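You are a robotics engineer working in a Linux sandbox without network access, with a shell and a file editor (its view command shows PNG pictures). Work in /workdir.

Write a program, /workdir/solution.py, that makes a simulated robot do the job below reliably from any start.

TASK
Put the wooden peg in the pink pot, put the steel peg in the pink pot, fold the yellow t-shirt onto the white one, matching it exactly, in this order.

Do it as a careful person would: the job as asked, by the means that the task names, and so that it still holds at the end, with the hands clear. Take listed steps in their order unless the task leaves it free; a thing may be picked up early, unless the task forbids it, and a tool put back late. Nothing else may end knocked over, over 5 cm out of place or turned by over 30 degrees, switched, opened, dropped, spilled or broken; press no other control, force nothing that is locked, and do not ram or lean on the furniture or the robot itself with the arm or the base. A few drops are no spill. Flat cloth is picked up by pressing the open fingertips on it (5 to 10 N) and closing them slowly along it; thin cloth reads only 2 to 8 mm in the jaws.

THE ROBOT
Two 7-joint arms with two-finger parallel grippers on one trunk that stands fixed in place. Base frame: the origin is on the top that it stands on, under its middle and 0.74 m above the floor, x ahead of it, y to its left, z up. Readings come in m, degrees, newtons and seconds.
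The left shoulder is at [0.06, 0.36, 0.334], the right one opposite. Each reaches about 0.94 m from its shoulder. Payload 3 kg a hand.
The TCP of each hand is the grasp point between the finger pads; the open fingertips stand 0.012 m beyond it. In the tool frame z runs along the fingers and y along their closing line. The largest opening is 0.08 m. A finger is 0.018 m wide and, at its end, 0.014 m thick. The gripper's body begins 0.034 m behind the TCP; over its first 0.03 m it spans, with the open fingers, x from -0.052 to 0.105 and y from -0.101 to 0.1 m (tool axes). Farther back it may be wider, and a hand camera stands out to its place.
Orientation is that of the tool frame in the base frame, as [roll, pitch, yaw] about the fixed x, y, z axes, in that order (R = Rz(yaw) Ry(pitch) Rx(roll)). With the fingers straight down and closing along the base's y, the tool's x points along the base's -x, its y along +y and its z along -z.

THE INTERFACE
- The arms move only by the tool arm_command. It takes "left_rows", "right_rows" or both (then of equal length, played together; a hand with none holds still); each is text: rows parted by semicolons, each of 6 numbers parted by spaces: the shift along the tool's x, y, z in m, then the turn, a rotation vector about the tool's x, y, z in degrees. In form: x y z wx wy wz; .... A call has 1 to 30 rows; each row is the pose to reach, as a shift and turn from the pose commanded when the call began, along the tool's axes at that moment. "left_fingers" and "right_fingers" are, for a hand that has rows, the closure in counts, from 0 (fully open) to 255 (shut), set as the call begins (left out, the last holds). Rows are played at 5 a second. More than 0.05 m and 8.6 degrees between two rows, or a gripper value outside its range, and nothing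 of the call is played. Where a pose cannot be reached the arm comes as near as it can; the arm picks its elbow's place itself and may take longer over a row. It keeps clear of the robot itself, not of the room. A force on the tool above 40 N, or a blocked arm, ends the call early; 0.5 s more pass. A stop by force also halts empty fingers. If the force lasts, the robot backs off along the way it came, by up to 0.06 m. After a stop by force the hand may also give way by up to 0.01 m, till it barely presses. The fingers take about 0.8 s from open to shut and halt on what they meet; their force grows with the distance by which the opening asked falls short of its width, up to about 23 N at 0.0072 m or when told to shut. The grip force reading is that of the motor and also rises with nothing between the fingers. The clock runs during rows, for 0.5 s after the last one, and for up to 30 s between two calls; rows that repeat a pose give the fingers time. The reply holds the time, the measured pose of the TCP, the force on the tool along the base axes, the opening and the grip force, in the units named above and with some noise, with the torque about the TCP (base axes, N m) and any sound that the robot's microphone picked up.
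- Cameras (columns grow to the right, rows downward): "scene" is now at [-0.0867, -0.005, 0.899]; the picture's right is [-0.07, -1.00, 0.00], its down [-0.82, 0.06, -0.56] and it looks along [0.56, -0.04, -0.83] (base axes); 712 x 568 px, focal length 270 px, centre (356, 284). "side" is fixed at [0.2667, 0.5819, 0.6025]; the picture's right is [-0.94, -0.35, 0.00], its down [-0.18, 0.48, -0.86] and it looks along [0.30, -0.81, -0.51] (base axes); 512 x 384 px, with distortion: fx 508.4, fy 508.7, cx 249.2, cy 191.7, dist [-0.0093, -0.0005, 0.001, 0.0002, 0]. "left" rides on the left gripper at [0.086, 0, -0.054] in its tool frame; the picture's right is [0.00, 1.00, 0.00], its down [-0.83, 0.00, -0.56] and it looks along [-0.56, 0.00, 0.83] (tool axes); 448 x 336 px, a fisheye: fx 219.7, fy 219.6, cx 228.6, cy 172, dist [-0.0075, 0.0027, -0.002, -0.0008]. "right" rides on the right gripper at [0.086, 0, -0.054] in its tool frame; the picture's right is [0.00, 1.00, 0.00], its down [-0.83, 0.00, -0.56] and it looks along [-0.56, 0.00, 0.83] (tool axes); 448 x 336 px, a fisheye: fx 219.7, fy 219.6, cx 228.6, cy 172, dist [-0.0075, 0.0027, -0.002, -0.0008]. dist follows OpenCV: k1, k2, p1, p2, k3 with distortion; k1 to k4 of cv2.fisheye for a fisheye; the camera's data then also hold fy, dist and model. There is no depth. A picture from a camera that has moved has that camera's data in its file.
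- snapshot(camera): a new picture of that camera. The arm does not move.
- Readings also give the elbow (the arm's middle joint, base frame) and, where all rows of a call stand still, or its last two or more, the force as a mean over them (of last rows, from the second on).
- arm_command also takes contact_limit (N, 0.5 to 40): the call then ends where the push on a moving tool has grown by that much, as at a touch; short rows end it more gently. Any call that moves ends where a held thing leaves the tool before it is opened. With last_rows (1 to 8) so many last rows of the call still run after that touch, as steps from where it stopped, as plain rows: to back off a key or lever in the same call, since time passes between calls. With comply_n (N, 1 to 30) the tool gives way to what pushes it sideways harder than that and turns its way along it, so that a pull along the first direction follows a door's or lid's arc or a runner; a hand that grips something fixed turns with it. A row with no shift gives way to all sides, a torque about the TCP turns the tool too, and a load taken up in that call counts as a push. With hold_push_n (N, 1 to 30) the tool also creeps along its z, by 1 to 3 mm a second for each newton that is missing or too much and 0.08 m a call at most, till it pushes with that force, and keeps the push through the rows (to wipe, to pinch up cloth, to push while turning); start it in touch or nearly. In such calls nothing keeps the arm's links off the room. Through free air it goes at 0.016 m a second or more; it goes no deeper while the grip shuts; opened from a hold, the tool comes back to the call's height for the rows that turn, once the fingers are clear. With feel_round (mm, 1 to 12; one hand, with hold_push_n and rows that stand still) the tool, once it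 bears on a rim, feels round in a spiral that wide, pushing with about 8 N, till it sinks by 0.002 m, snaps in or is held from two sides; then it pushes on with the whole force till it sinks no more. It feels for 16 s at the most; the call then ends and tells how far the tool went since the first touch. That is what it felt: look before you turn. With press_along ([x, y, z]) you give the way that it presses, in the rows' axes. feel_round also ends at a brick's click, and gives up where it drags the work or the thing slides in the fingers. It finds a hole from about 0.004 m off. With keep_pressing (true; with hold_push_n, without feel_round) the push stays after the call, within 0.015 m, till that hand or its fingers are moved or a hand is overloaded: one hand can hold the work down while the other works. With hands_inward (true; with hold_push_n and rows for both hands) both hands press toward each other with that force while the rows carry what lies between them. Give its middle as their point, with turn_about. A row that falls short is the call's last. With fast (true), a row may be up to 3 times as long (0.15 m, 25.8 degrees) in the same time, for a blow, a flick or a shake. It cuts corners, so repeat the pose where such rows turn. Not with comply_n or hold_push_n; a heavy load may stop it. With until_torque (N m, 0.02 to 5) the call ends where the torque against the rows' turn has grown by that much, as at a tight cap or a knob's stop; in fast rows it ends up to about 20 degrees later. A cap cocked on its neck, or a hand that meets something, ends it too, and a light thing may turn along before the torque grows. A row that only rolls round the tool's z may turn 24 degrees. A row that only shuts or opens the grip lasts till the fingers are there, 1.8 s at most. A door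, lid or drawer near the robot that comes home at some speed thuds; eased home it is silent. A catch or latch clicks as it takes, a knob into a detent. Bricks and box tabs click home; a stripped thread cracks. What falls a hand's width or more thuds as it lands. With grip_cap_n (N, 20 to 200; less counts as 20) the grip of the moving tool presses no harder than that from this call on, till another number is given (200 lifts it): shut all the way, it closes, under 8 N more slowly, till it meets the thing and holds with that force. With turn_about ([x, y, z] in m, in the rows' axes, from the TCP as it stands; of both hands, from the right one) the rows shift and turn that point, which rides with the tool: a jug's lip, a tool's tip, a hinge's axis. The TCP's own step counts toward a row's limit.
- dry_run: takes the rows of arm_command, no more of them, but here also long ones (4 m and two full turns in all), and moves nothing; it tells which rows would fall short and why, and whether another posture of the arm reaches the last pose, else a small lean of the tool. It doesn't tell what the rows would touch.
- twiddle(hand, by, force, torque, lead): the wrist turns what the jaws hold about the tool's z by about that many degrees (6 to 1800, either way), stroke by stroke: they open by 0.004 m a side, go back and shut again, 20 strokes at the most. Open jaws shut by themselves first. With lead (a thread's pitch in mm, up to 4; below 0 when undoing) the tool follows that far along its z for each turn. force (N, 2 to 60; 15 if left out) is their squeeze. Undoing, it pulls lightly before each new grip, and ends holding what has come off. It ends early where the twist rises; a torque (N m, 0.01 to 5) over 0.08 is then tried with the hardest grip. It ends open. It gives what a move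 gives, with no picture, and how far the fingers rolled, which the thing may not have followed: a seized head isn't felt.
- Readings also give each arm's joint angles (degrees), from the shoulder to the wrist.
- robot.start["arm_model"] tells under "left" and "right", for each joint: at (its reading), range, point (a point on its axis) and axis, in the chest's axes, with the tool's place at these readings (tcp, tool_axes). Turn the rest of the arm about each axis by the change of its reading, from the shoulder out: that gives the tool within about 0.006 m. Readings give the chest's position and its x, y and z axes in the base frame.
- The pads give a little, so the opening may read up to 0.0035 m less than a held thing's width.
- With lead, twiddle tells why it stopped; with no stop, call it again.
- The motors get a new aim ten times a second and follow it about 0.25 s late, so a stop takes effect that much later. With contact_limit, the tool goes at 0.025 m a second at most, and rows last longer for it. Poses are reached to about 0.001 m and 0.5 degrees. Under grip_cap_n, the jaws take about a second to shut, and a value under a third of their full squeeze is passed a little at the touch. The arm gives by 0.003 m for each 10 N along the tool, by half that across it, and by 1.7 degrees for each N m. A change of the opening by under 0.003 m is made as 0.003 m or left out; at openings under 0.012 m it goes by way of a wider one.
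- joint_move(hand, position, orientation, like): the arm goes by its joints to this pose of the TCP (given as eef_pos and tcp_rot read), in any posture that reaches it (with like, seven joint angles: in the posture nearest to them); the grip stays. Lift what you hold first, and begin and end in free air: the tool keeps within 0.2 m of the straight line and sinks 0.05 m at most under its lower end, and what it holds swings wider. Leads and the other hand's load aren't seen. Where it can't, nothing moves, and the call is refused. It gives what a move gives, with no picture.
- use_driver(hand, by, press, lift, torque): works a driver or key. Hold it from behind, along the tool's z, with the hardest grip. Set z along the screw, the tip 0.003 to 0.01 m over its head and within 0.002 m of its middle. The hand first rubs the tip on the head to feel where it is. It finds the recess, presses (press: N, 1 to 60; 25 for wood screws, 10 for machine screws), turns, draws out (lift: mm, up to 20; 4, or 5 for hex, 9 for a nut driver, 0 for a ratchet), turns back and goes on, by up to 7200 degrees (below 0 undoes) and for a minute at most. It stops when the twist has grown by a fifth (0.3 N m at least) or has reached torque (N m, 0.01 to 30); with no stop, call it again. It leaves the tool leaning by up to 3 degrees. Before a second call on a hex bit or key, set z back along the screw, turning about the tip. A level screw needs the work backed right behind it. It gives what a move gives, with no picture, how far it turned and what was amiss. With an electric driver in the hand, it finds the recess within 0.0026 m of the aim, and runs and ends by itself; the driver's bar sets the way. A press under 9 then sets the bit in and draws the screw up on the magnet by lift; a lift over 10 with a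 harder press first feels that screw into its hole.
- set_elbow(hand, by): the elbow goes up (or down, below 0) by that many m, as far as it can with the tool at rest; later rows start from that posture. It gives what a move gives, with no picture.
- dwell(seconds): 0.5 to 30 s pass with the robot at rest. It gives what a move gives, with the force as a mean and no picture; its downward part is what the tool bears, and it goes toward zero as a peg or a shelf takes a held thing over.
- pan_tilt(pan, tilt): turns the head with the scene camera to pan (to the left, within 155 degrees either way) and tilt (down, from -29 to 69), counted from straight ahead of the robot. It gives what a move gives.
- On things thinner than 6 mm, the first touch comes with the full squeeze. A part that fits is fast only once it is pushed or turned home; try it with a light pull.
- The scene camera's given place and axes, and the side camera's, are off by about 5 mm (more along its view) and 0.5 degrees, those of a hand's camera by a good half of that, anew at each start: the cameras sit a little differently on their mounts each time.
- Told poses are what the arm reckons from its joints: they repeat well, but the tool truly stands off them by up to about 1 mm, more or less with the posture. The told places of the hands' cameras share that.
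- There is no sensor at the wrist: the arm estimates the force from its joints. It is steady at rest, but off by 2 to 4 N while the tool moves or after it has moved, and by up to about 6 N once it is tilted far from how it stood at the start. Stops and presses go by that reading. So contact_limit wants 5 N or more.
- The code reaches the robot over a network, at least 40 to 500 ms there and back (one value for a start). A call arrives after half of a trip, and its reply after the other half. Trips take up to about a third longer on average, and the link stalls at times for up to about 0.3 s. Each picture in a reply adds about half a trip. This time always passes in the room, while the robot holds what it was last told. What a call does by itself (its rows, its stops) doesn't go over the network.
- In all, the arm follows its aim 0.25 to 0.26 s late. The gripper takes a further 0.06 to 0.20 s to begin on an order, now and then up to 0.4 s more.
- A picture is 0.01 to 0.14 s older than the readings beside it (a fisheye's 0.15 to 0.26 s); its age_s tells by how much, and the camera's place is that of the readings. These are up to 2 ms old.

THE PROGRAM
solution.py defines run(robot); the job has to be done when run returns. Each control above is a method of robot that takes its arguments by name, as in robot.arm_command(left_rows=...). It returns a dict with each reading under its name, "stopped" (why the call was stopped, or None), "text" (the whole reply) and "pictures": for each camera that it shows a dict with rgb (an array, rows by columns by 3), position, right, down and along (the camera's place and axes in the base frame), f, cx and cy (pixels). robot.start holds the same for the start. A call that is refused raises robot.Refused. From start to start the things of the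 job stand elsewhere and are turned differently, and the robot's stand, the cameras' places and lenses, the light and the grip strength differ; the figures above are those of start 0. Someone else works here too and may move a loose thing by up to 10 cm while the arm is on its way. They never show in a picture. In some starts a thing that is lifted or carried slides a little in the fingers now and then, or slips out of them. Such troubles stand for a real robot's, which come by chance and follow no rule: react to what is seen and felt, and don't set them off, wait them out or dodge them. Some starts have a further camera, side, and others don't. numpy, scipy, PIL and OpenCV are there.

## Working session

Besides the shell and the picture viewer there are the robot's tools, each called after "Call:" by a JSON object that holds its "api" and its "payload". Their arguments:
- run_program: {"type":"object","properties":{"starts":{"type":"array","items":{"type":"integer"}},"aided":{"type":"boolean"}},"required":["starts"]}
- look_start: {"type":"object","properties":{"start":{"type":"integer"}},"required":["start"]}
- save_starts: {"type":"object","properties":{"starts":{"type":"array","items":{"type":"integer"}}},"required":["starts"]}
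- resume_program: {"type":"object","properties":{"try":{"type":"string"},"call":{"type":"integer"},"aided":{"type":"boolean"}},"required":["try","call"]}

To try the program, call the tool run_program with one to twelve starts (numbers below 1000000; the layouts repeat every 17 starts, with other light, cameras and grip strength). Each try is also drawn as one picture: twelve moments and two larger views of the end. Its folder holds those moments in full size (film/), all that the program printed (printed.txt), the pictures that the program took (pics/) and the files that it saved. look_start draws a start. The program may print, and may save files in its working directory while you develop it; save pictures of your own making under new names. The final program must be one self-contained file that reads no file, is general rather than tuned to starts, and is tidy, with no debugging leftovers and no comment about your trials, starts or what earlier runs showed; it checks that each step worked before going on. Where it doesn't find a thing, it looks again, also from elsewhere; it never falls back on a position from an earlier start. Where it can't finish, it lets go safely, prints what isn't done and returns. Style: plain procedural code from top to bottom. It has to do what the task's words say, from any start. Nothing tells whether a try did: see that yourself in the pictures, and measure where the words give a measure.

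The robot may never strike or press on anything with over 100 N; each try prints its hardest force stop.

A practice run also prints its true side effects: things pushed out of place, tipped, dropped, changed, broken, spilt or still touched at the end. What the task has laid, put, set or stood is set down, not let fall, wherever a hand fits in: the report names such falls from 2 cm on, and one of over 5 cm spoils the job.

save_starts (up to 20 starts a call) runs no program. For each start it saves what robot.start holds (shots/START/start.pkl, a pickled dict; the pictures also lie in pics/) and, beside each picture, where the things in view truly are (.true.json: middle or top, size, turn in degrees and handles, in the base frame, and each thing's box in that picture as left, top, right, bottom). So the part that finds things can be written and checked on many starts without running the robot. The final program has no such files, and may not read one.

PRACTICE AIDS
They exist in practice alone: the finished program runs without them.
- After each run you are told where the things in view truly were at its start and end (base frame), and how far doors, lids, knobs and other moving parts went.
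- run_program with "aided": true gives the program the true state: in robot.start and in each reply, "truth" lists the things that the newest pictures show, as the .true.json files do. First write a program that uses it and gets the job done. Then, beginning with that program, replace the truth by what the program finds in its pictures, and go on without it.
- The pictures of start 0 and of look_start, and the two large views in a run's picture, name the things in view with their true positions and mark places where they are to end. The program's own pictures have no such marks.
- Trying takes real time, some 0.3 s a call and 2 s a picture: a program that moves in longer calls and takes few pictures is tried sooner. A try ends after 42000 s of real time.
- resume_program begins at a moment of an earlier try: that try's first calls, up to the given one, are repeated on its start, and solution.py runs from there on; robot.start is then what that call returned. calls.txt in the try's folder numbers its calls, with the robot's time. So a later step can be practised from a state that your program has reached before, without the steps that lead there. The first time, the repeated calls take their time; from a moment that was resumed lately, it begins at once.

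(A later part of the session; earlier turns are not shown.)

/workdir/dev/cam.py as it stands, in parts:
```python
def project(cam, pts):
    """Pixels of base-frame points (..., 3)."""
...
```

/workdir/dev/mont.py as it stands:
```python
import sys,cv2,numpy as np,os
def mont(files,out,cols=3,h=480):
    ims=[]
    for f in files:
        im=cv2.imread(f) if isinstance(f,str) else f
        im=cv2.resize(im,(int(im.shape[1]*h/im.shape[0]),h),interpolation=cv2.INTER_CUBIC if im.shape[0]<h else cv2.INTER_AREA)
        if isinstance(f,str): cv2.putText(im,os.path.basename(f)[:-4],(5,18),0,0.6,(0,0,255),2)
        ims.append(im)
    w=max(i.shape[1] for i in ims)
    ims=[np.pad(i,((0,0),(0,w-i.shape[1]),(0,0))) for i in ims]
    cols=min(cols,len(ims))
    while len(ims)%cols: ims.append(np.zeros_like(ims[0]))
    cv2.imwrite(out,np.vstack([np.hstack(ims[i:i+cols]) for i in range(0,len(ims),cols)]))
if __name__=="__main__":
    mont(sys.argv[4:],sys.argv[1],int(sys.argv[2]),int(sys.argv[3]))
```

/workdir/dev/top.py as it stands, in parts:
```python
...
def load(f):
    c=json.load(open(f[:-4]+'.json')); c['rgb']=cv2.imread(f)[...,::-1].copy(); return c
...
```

View /workdir/v/m.png

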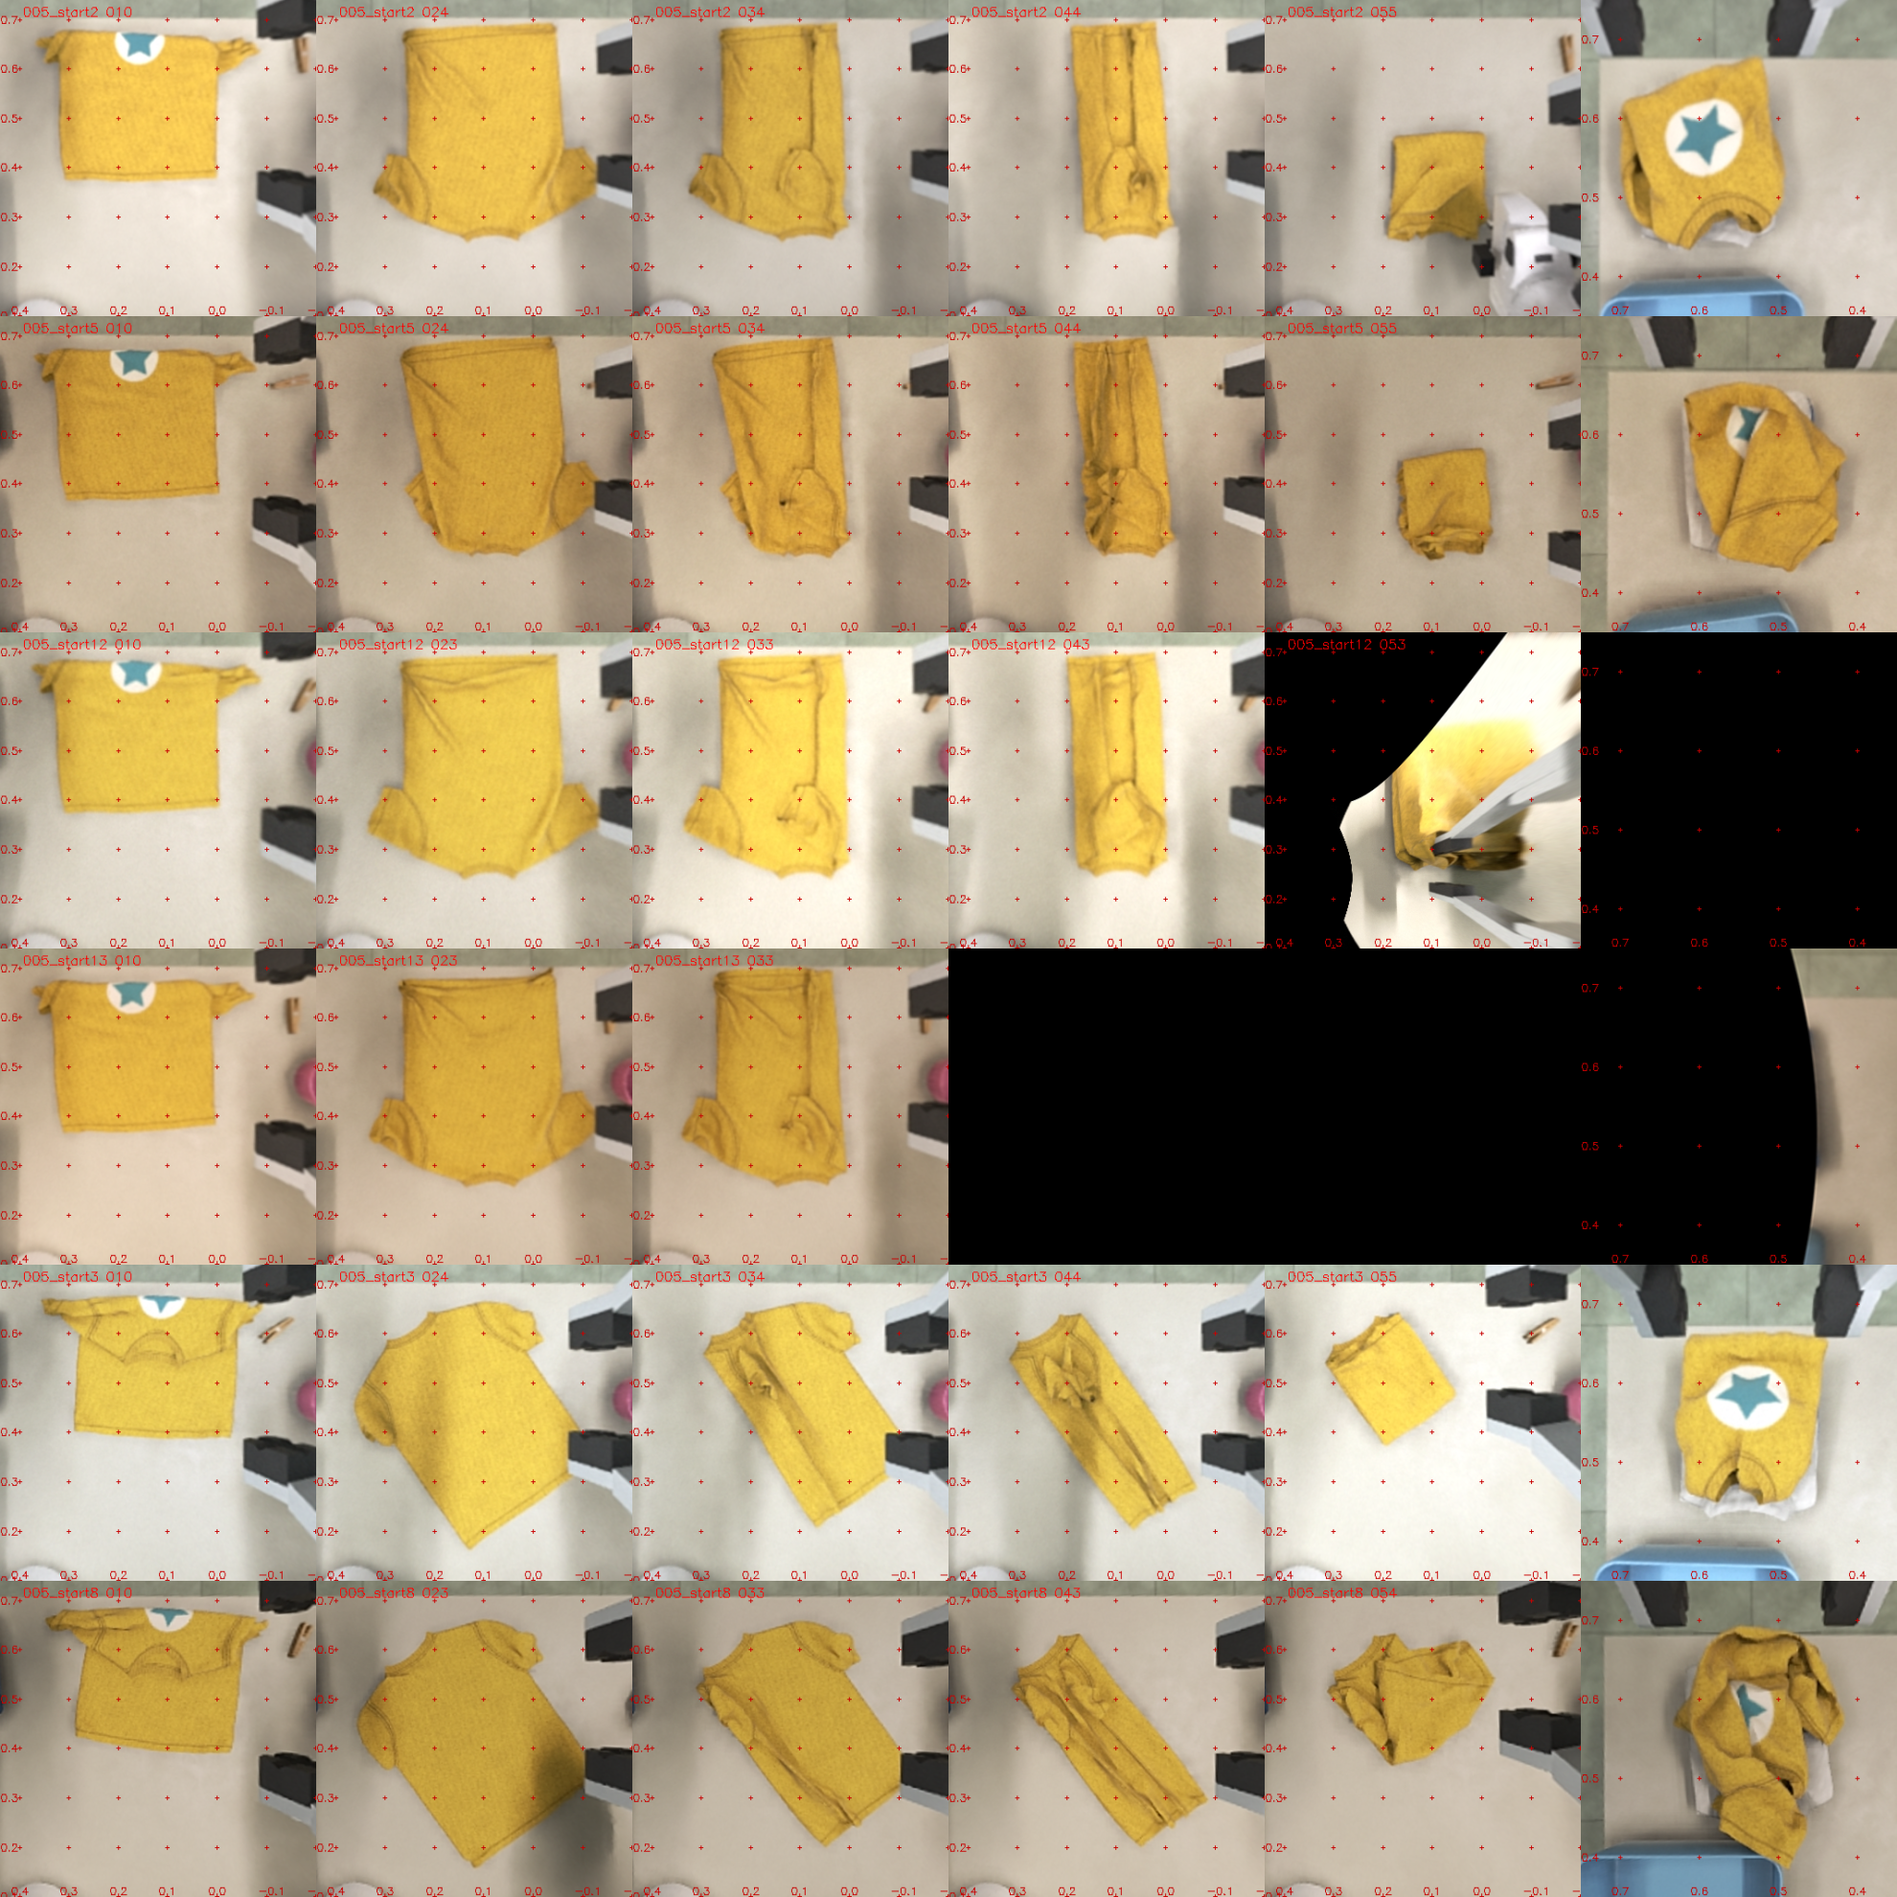

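```bash
cd /workdir; a=runs/005_start2/pics; b=runs/005_start3/pics; ls $b | grep png | tail -9 | tr '\n' ' '; python3 - <<'EOF'
import sys; sys.path.insert(0,'dev')
from top import *
from mont import mont
import glob
ims=[]
for s,p in (('2',(0.42,0.59,0.22)),('3',(0.42,0.54,0.22))):
    d=f'runs/005_start{s}/pics/'
    sc=sorted(glob.glob(d+'*_scene.png')); 
    for f,pt,r in ((sorted(glob.glob(d+'*_side.png'))[-1],p,150),(sc[-3],p,75),(sc[-1],(0.55,p[1],0.05),60)):
        c=load(f); u=project(c,np.array(pt)).astype(int)
        im=np.pad(c['rgb'][...,::-1],((400,400),(400,400),(0,0)))
        u=np.clip(u,-200,800)
        ims.append(im[u[1]+400-r:u[1]+400+r,u[0]+400-r:u[0]+400+r].copy())
    ims.append(cv2.imread(sorted(glob.glob(d+'*_left.png'))[-2])[:,56:392])
mont(ims,'v/m.png',4,400)
EOF
grep -E "resync|stopped" runs/005_start{3,8,12}/log.txt | cut -c1-200 | cut -d/ -f2-
```

```text
053_scene.png 055_left.png 058_left.png 062_scene.png 063_side.png 064_left.png 066_scene.png 070_left.png 071_scene.png 005_start3/log.txt:   resync right [-1.8e-02 -1.2e-02 -1.0e-03  0.0e+00  0.0e+00  2.5e+00]
005_start3/log.txt:   stopped: stopped in row 14 (right hand): the force on the tool passed its limit at 77 N (the readings are from after the stop); the commanded pose is now the measured one
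005_start3/log.txt:   resync left [-0.014 -0.009  0.053 -0.157  0.     6.8  ]
005_start3/log.txt:   resync right [-0.022 -0.017  0.068 -0.057  0.    -8.7  ]
005_start3/log.txt:   resync left [-8.00e-03 -6.00e-03 -1.06e-01 -0.00e+00 -0.00e+00 -1.82e+01]
005_start3/log.txt:   resync right [-1.70e-02 -1.10e-02 -1.12e-01 -0.00e+00 -1.00e-01  1.63e+01]
005_start8/log.txt:   resync right [-0.021 -0.014 -0.     0.1    0.1    3.2  ]
005_start8/log.txt:   resync left [-0.     0.    -0.014  0.1    0.1    1.3  ]
005_start8/log.txt:   resync left [-0.332 -0.316 -0.18   0.1    0.1    1.4  ]
005_start8/log.txt:   resync right [-0.11   0.159 -0.153 -0.2   -0.1   -0.3  ]
005_start8/log.txt:   resync left [-3.00e-03 -3.00e-03  2.90e-02 -3.11e-01  1.00e-01  3.20e+00]
005_start8/log.txt:   resync right [-0.013 -0.008  0.046  0.089 -0.2   -4.7  ]
005_start8/log.txt:   resync left [-7.00e-03 -8.00e-03 -1.06e-01 -0.00e+00 -0.00e+00 -1.69e+01]
005_start8/log.txt:   resync right [-1.60e-02 -1.20e-02 -1.12e-01 -1.00e-01 -1.00e-01  1.53e+01]
005_start12/log.txt:   resync left [ 0.     0.001 -0.091  0.009 -0.1   -0.1  ]
005_start12/log.txt:   resync right [-0.    -0.001 -0.067  0.009  0.1   -0.1  ]
005_start12/log.txt:   resync left [-0.243 -0.262 -0.246 -0.1   -0.1   -0.1  ]
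005_start12/log.txt:   resync right [-0.169  0.288 -0.2    0.     0.2    0.   ]
005_start12/log.txt:   resync left [-0.148  0.045 -0.366  2.7   19.9   -0.1  ]
005_start12/log.txt:   resync left [-0.243 -0.342 -0.246  0.    -0.1   -0.1  ]
```

View /workdir/v/m.png

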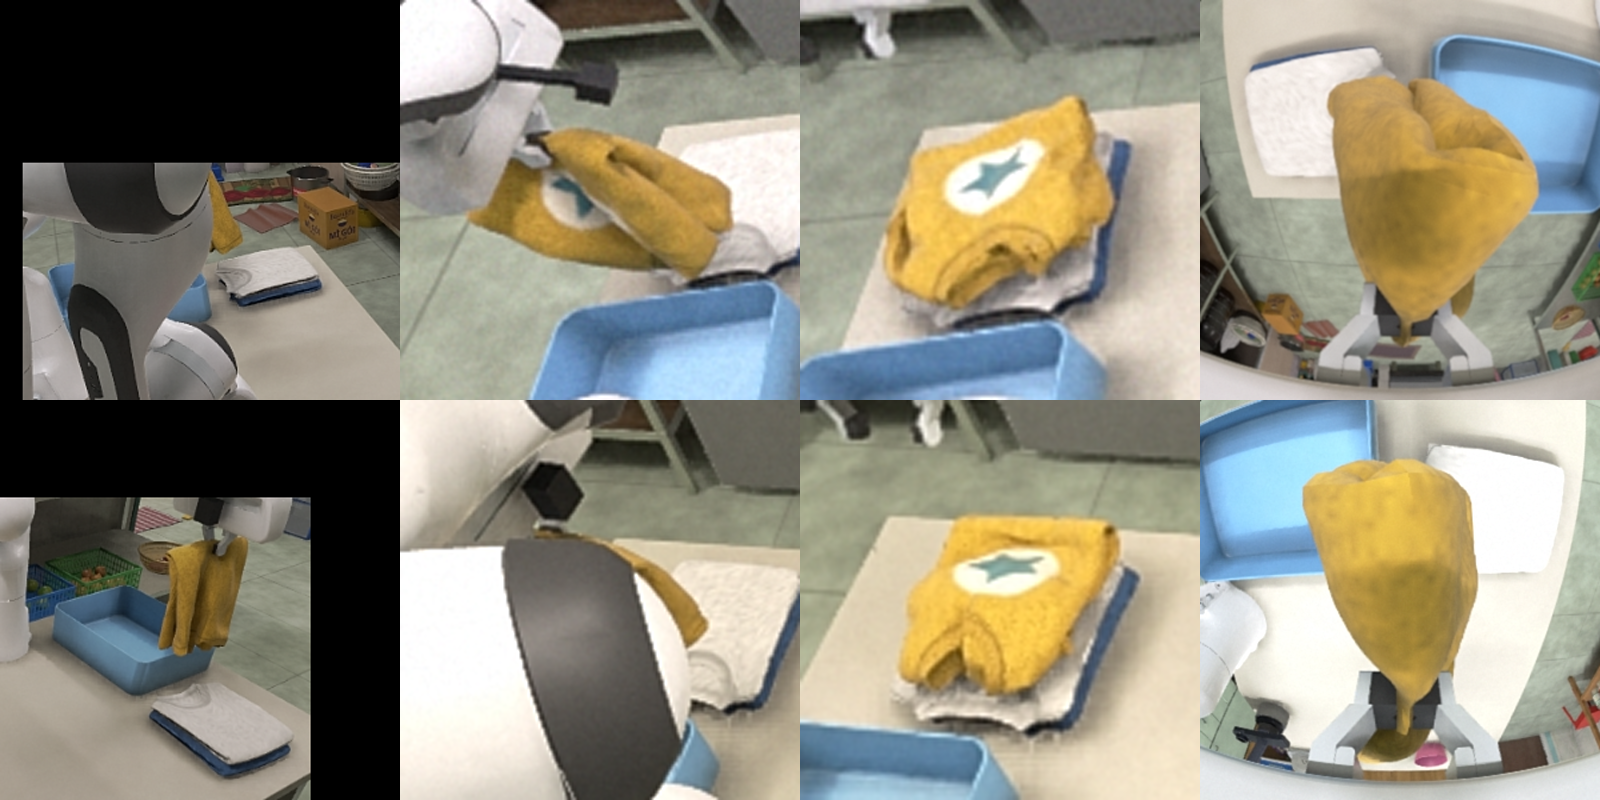

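```bash
cd /workdir; python3 - <<'EOF'
import sys; sys.path.insert(0,'dev')
from top import *
from mont import mont
import glob
ims=[]
for s in (2,5,3,8):
    d=f'runs/005_start{s}/pics/'
    sc=sorted(glob.glob(d+'*_scene.png')); sd=sorted(glob.glob(d+'*_side.png'))
    ims+=[sc[2],sd[1]]
mont(ims,'v/m.png',4,380)
EOF
for s in 12 8; do grep -A4 -E "^\[folded" runs/005_start$s/log.txt | grep -v "^side\|^half" | tail -9 | cut -c1-170; echo; done; grep -E "^\[(hang|laid)" runs/005_start{5,3,8}/log.txt | cut -c10-190
```

```text
[pressed] t=74.3 real=1164 | l 0.657 0.251 0.015 -177 -0 0 F[-1.9, -1.5, 3.9] w0.0354 | r 0.346 0.315 0.015 3 0 -0 F[0.0, -1.3, 5.7] w0.0357
[folded] t=78.3 real=1233 | l 0.661 0.153 0.022 -177 -0 0 F[-1.6, 1.1, 0.1] w0.0030 | r 0.358 0.059 0.022 3 0 -0 F[0.6, 1.5, 1.1] w0.0033
[side] t=87.6 real=1306 | l 0.514 0.118 0.420 -90 -20 0 F[-1.0, -1.6, -2.5] w0.0300 | r 0.450 -0.300 0.300 3 -0 -0 F[0.1, -0.1, -0.8] w0.0303
[pressed] t=94.2 real=1342 | l 0.667 0.176 0.017 -87 -0 -0 F[-0.2, 0.5, 6.9] w0.0402 | r 0.674 0.041 0.016 93 0 0 F[0.6, 0.8, 6.7] w0.0396
[folded] t=100.1 real=1454 | l 0.276 0.158 0.032 -87 -0 -0 F[-0.4, -2.0, -1.6] w0.0033 | r 0.282 0.021 0.032 93 0 -0 F[1.0, 0.1, 0.1] w0.0042
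   resync left [ 0.     0.001 -0.091  0.009 -0.1   -0.1  ]
   resync right [-0.    -0.001 -0.067  0.009  0.1   -0.1  ]
   resync left [-0.243 -0.262 -0.246 -0.1   -0.1   -0.1  ]
   resync right [-0.169  0.288 -0.2    0.     0.2    0.   ]

[folded] t=70.2 real=1124 | l 0.505 0.161 0.022 -143 -0 20 F[-0.3, 0.3, 3.8] w0.0057 | r 0.289 -0.036 0.022 37 -0 -20 F[1.8, 2.3, 1.9] w0.0023
[side] t=79.6 real=1217 | l 0.476 0.141 0.421 -90 -20 -0 F[-0.8, -0.4, 0.8] w0.0297 | r 0.451 -0.300 0.300 37 -0 0 F[-0.2, 1.5, 1.1] w0.0304
[pressed] t=84.1 real=1241 | l 0.221 0.053 0.015 -53 0 0 F[-3.7, 0.7, 19.2] w0.0396 | r 0.301 -0.056 0.015 127 -0 -0 F[0.4, 0.1, 13.3] w0.0391
   resync left [-3.00e-03 -3.00e-03  2.90e-02 -3.11e-01  1.00e-01  3.20e+00]
--
[folded] t=89.5 real=1355 | l 0.522 0.278 0.061 -53 0 -17 F[-2.1, 0.1, 1.7] w0.0028 | r 0.594 0.164 0.078 127 -0 15 F[0.3, 1.6, 0.4] w0.0032
   resync left [-7.00e-03 -8.00e-03 -1.06e-01 -0.00e+00 -0.00e+00 -1.69e+01]
   resync right [-1.60e-02 -1.20e-02 -1.12e-01 -1.00e-01 -1.00e-01  1.53e+01]
[half] t=99.3 real=1481 | l 0.565 0.210 0.419 -90 -20 -0 F[-1.0, 0.3, 1.7] w0.0297 | r 0.452 -0.301 0.301 127 0 0 F[0.5, 0.6, 1.2] w0.0301

start5/log.txt:[laid] t=16.5 real=493 | l 0.639 0.340 0.035 -90 0 -1 F[-0.9, -3.3, -0.8] w0.0062 | r 0.640 -0.060 0.035 90 0 -0 F[-2.3, -0.6, -1.0] w0.0049
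start5/log.txt:[hang] t=35.6 real=690 | l 0.210 0.208 0.500 -85 0 -35 F[0.3, -1.2, 0.3] w0.0026 | r 0.234 -0.067 0.500 95 0 35 F[-0.5, -1.4, 0.2] w0.0026
start5/log.txt:[laid] t=41.1 real=797 | l 0.657 0.247 0.022 -85 -0 -10 F[-1.9, -2.1, -0.4] w0.0026 | r 0.682 -0.028 0.022 95 -0 10 F[0.5, -3.0, 0.2] w0.0026
start5/log.txt:[hang] t=138.2 real=1973 | l 0.432 0.529 0.320 95 0 0 F[-1.1, -1.9, -1.2] w0.0053 | r 0.450 -0.299 0.300 96 0 0 F[0.7, -2.4, -1.3] w0.0306
start3/log.txt:[laid] t=13.4 real=410 | l 0.640 0.340 0.035 -90 0 0 F[-0.5, -0.1, 1.0] w0.0047 | r 0.639 -0.059 0.035 90 0 0 F[-0.9, -0.1, 0.5] w0.0065
start3/log.txt:[hang] t=33.1 real=602 | l 0.552 0.375 0.500 -55 -0 25 F[0.3, 0.7, 0.9] w0.0019 | r 0.697 0.129 0.499 125 -0 -23 F[-0.4, -1.4, 1.0] w0.0019
start3/log.txt:[laid] t=40.7 real=723 | l 0.183 0.117 0.022 -55 0 10 F[2.1, 0.7, 1.1] w0.0019 | r 0.347 -0.117 0.022 125 0 -10 F[-0.1, -0.6, 2.6] w0.0019
start3/log.txt:[hang] t=130.0 real=1752 | l 0.419 0.546 0.321 -93 -0 -0 F[0.4, 0.0, 0.1] w0.0059 | r 0.451 -0.299 0.299 125 -0 0 F[0.6, -0.1, 1.2] w0.0301
start8/log.txt:[laid] t=13.6 real=434 | l 0.639 0.339 0.035 -90 -0 0 F[-1.0, -0.4, 1.0] w0.0044 | r 0.639 -0.060 0.035 90 -0 0 F[-0.9, 2.2, 1.4] w0.0064
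start8/log.txt:[hang] t=31.3 real=605 | l 0.553 0.374 0.500 -55 0 25 F[-1.6, -1.7, -0.8] w0.0023 | r 0.693 0.128 0.500 125 0 -22 F[0.1, 0.5, 1.2] w0.0023
start8/log.txt:[laid] t=37.5 real=713 | l 0.184 0.115 0.021 -55 0 10 F[0.1, 1.3, 1.5] w0.0023 | r 0.347 -0.115 0.021 125 -0 -10 F[0.2, 2.4, 1.2] w0.0023
start8/log.txt:[hang] t=111.8 real=1666 | l 0.433 0.516 0.320 -84 -0 -0 F[0.3, -0.6, 0.7] w0.0113 | r 0.452 -0.301 0.301 127 0 0 F[1.2, 0.4, 0.8] w0.0301
```

View /workdir/v/m.png

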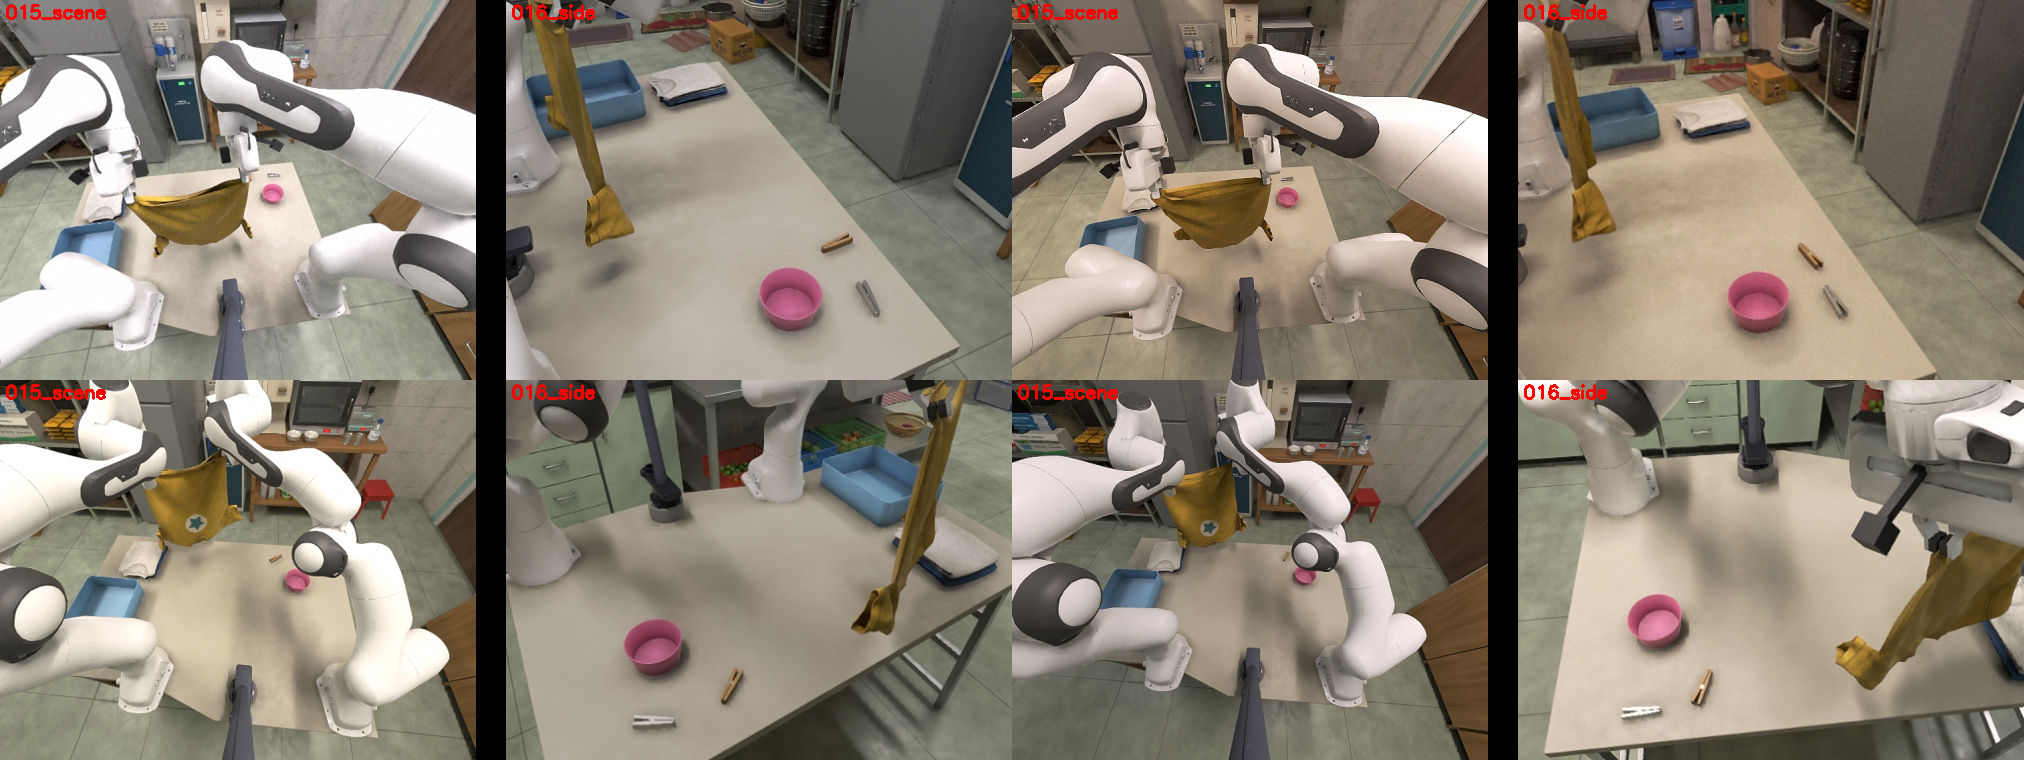

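```bash
cd /workdir && ls && ls dev runs && cat dev/mot.py dev/cam.py
```

```text
dev
pics
runs
shots
solution.py
start0
v
dev:
base.py
cam.py
e1.py
e2.py
e3.py
e4.py
fake.py
mk.sh
mont.py
mot.py
seq.py
t1.py
t2.py
top.py

runs:
002_start1
003_start1
003_start2
003_start5
004_start1
004_start10
004_start12
004_start15
004_start17
004_start2
004_start3
004_start32
004_start4
004_start6
004_start7
004_start8
005_start12
005_start13
005_start2
005_start3
005_start5
005_start8
import time
import numpy as np
import cv2
from scipy.spatial.transform import Rotation as Rot

HANDS = ("left", "right")
SHOULDER = {"left": np.array([0.06, 0.36]), "right": np.array([0.06, -0.36])}
SIDE = {"left": 1, "right": -1}
S = {"aim": {}}


def unit(deg):
    return np.array([np.cos(np.radians(deg)), np.sin(np.radians(deg))])


def heading(v):
    return np.degrees(np.arctan2(v[1], v[0]))


def wrap(deg, period=360.0):
    return (deg + period / 2) % period - period / 2


def axes(q):
    """Tool axes of a pose [x, y, z, yaw, pitch, roll]: fingers down, leaning ahead by pitch and left by roll."""
    return Rot.from_euler("ZYX", [q[3], -q[4], q[5]], degrees=True).as_matrix() @ np.diag([-1.0, 1.0, -1.0])


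def measured(hand):
    r = S["r"]
    R = Rot.from_euler("xyz", r[hand + "_tcp_rot"], degrees=True).as_matrix() @ np.diag([-1.0, 1.0, -1.0])
    yaw, pitch, roll = Rot.from_matrix(R).as_euler("ZYX", degrees=True)
    p = np.array(r[hand + "_eef_pos"], float)
    near = heading(p[:2] - SHOULDER[hand]) + SIDE[hand] * r[hand + "_joint angles"][6]
    return np.array([*p, near + wrap(yaw - near), -pitch, roll])


def note(reply):
    S["r"] = reply
    for h in HANDS:
        now = measured(h)
        off = now - S["aim"].get(h, now + 1)
        loose = now[2] < 0.09
        if np.abs(off[:3]).max() > (0.012 if loose else 0.004) or np.abs(off[3:]).max() > (4 if loose else 1.8):
            if h in S["aim"]:
                say("   resync", h, off.round(3))
            S["aim"][h] = now
    return reply


def counts(width):
    return int(round(255 * (1 - width / 0.08)))


def sample(paths, speed=0.22, turn=38.0, start=None):
    """Poses 0.2 s apart along the hands' way points, the hands keeping step leg by leg."""
    now = {h: (start or S["aim"])[h] for h in paths}
    rows = {h: [] for h in paths}
    for i in range(max(len(p) for p in paths.values())):
        goal = {h: np.array(p[min(i, len(p) - 1)], float) for h, p in paths.items()}
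        n = max(max(np.linalg.norm((goal[h] - now[h])[:3]) / speed, np.linalg.norm((goal[h] - now[h])[3:]) / turn) for h in paths)
        n = max(1, int(np.ceil(n / 0.2 - 1e-6)))
        for h in paths:
            rows[h] += [now[h] + (goal[h] - now[h]) * k / n for k in range(1, n + 1)]
        now = goal
    return rows


def row_text(hand, rows):
    q0 = S["aim"][hand]
    R0 = axes(q0)
    return "; ".join("%.5f %.5f %.5f %.3f %.3f %.3f" % (*(R0.T @ (q - q0)[:3]), *Rot.from_matrix(R0.T @ axes(q)).as_rotvec(degrees=True))
                     for q in rows)


def play(rows, widths=None, **opts):
    n, i = len(next(iter(rows.values()))), 0
    while i < n:
        j = min(n, i + 30)
        while max(abs(q[3] - S["aim"][h][3]) for h in rows for q in rows[h][i:j]) > 165:
            j -= 1
        args = {h + "_rows": row_text(h, rows[h][i:j]) for h in rows}
        args.update({h + "_fingers": counts(w) for h, w in (widths or {}).items()})
        reply = S["robot"].arm_command(**args, **opts)
        for h in rows:
            S["aim"][h] = rows[h][j - 1]
        if reply["stopped"]:
            say("   stopped:", reply["stopped"])
            S["r"] = reply
            for h in rows:
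                S["aim"][h] = measured(h)
            return note(reply)
        note(reply)
        i = j
    return reply


def move(paths, widths=None, speed=0.22, turn=38.0, **opts):
    return play(sample(paths, speed, turn), widths, **opts)


def join(*parts):
    return {h: sum((p[h] for p in parts), []) for h in parts[0]}


def last(rows):
    return {h: r[-1] for h, r in rows.items()}


def snap(camera):
    r = S["robot"].snapshot(camera=camera)
    S["snap"] = r
    return r["pictures"][camera]


def say(*a):
    with open("log.txt", "a") as f:
        print(*a, file=f)


def tell(tag=""):
    r = S["r"]
    say("[%s] t=%.1f real=%.0f" % (tag, r["time_s"], time.time() - S["t0"]),
        *["| %s %s F%s w%.4f" % (h[0], " ".join("%.3f" % v if i < 3 else "%.0f" % v for i, v in enumerate(measured(h))), r[h + "_wrist_force"], r[h + "_gripper_width"]) for h in HANDS])


def truth(name):
    for src in (S.get("snap"), S["r"]):
        for t in (src or {}).get("truth", []):
            if t["name"].startswith(name):
                return t


def begin(robot):
    S["robot"] = robot
    S["t0"] = time.time()
    note(robot.start)


def project(cam, pts):
    """Pixels of base-frame points (..., 3)."""
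    d = np.asarray(pts, float) - np.asarray(cam["position"])
    x, y, z = d @ np.asarray(cam["right"]), d @ np.asarray(cam["down"]), d @ np.asarray(cam["along"])
    if cam.get("model") == "fisheye":
        r = np.hypot(x, y) + 1e-12
        t = np.arctan2(r, z)
        k = cam["dist"]
        s = t * (1 + k[0] * t ** 2 + k[1] * t ** 4 + k[2] * t ** 6 + k[3] * t ** 8) / r
        s = np.where(t < 1.3, s, 1e3)
    else:
        s = 1 / np.maximum(z, 1e-6)
    return np.stack([cam["cx"] + cam["f"] * x * s, cam["cy"] + cam.get("fy", cam["f"]) * y * s], -1)


def rays(cam, px):
    """Unit rays in the base frame through pixels (..., 2)."""
    px = np.asarray(px, float)
    x, y = (px[..., 0] - cam["cx"]) / cam["f"], (px[..., 1] - cam["cy"]) / cam.get("fy", cam["f"])
    z = np.ones_like(x)
    if cam.get("model") == "fisheye":
        r = np.hypot(x, y) + 1e-12
        k, t = cam["dist"], r.copy()
        for _ in range(5):
            t = r / (1 + k[0] * t ** 2 + k[1] * t ** 4 + k[2] * t ** 6 + k[3] * t ** 8)
        x, y, z = x / r * np.sin(t), y / r * np.sin(t), np.cos(t)
    d = x[..., None] * np.asarray(cam["right"]) + y[..., None] * np.asarray(cam["down"]) + z[..., None] * np.asarray(cam["along"])
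    return d / np.linalg.norm(d, axis=-1, keepdims=True)


def on_plane(cam, px, z=0.0):
    d, o = rays(cam, px), np.asarray(cam["position"])
    return o + d * ((z - o[2]) / d[..., 2:3])
```

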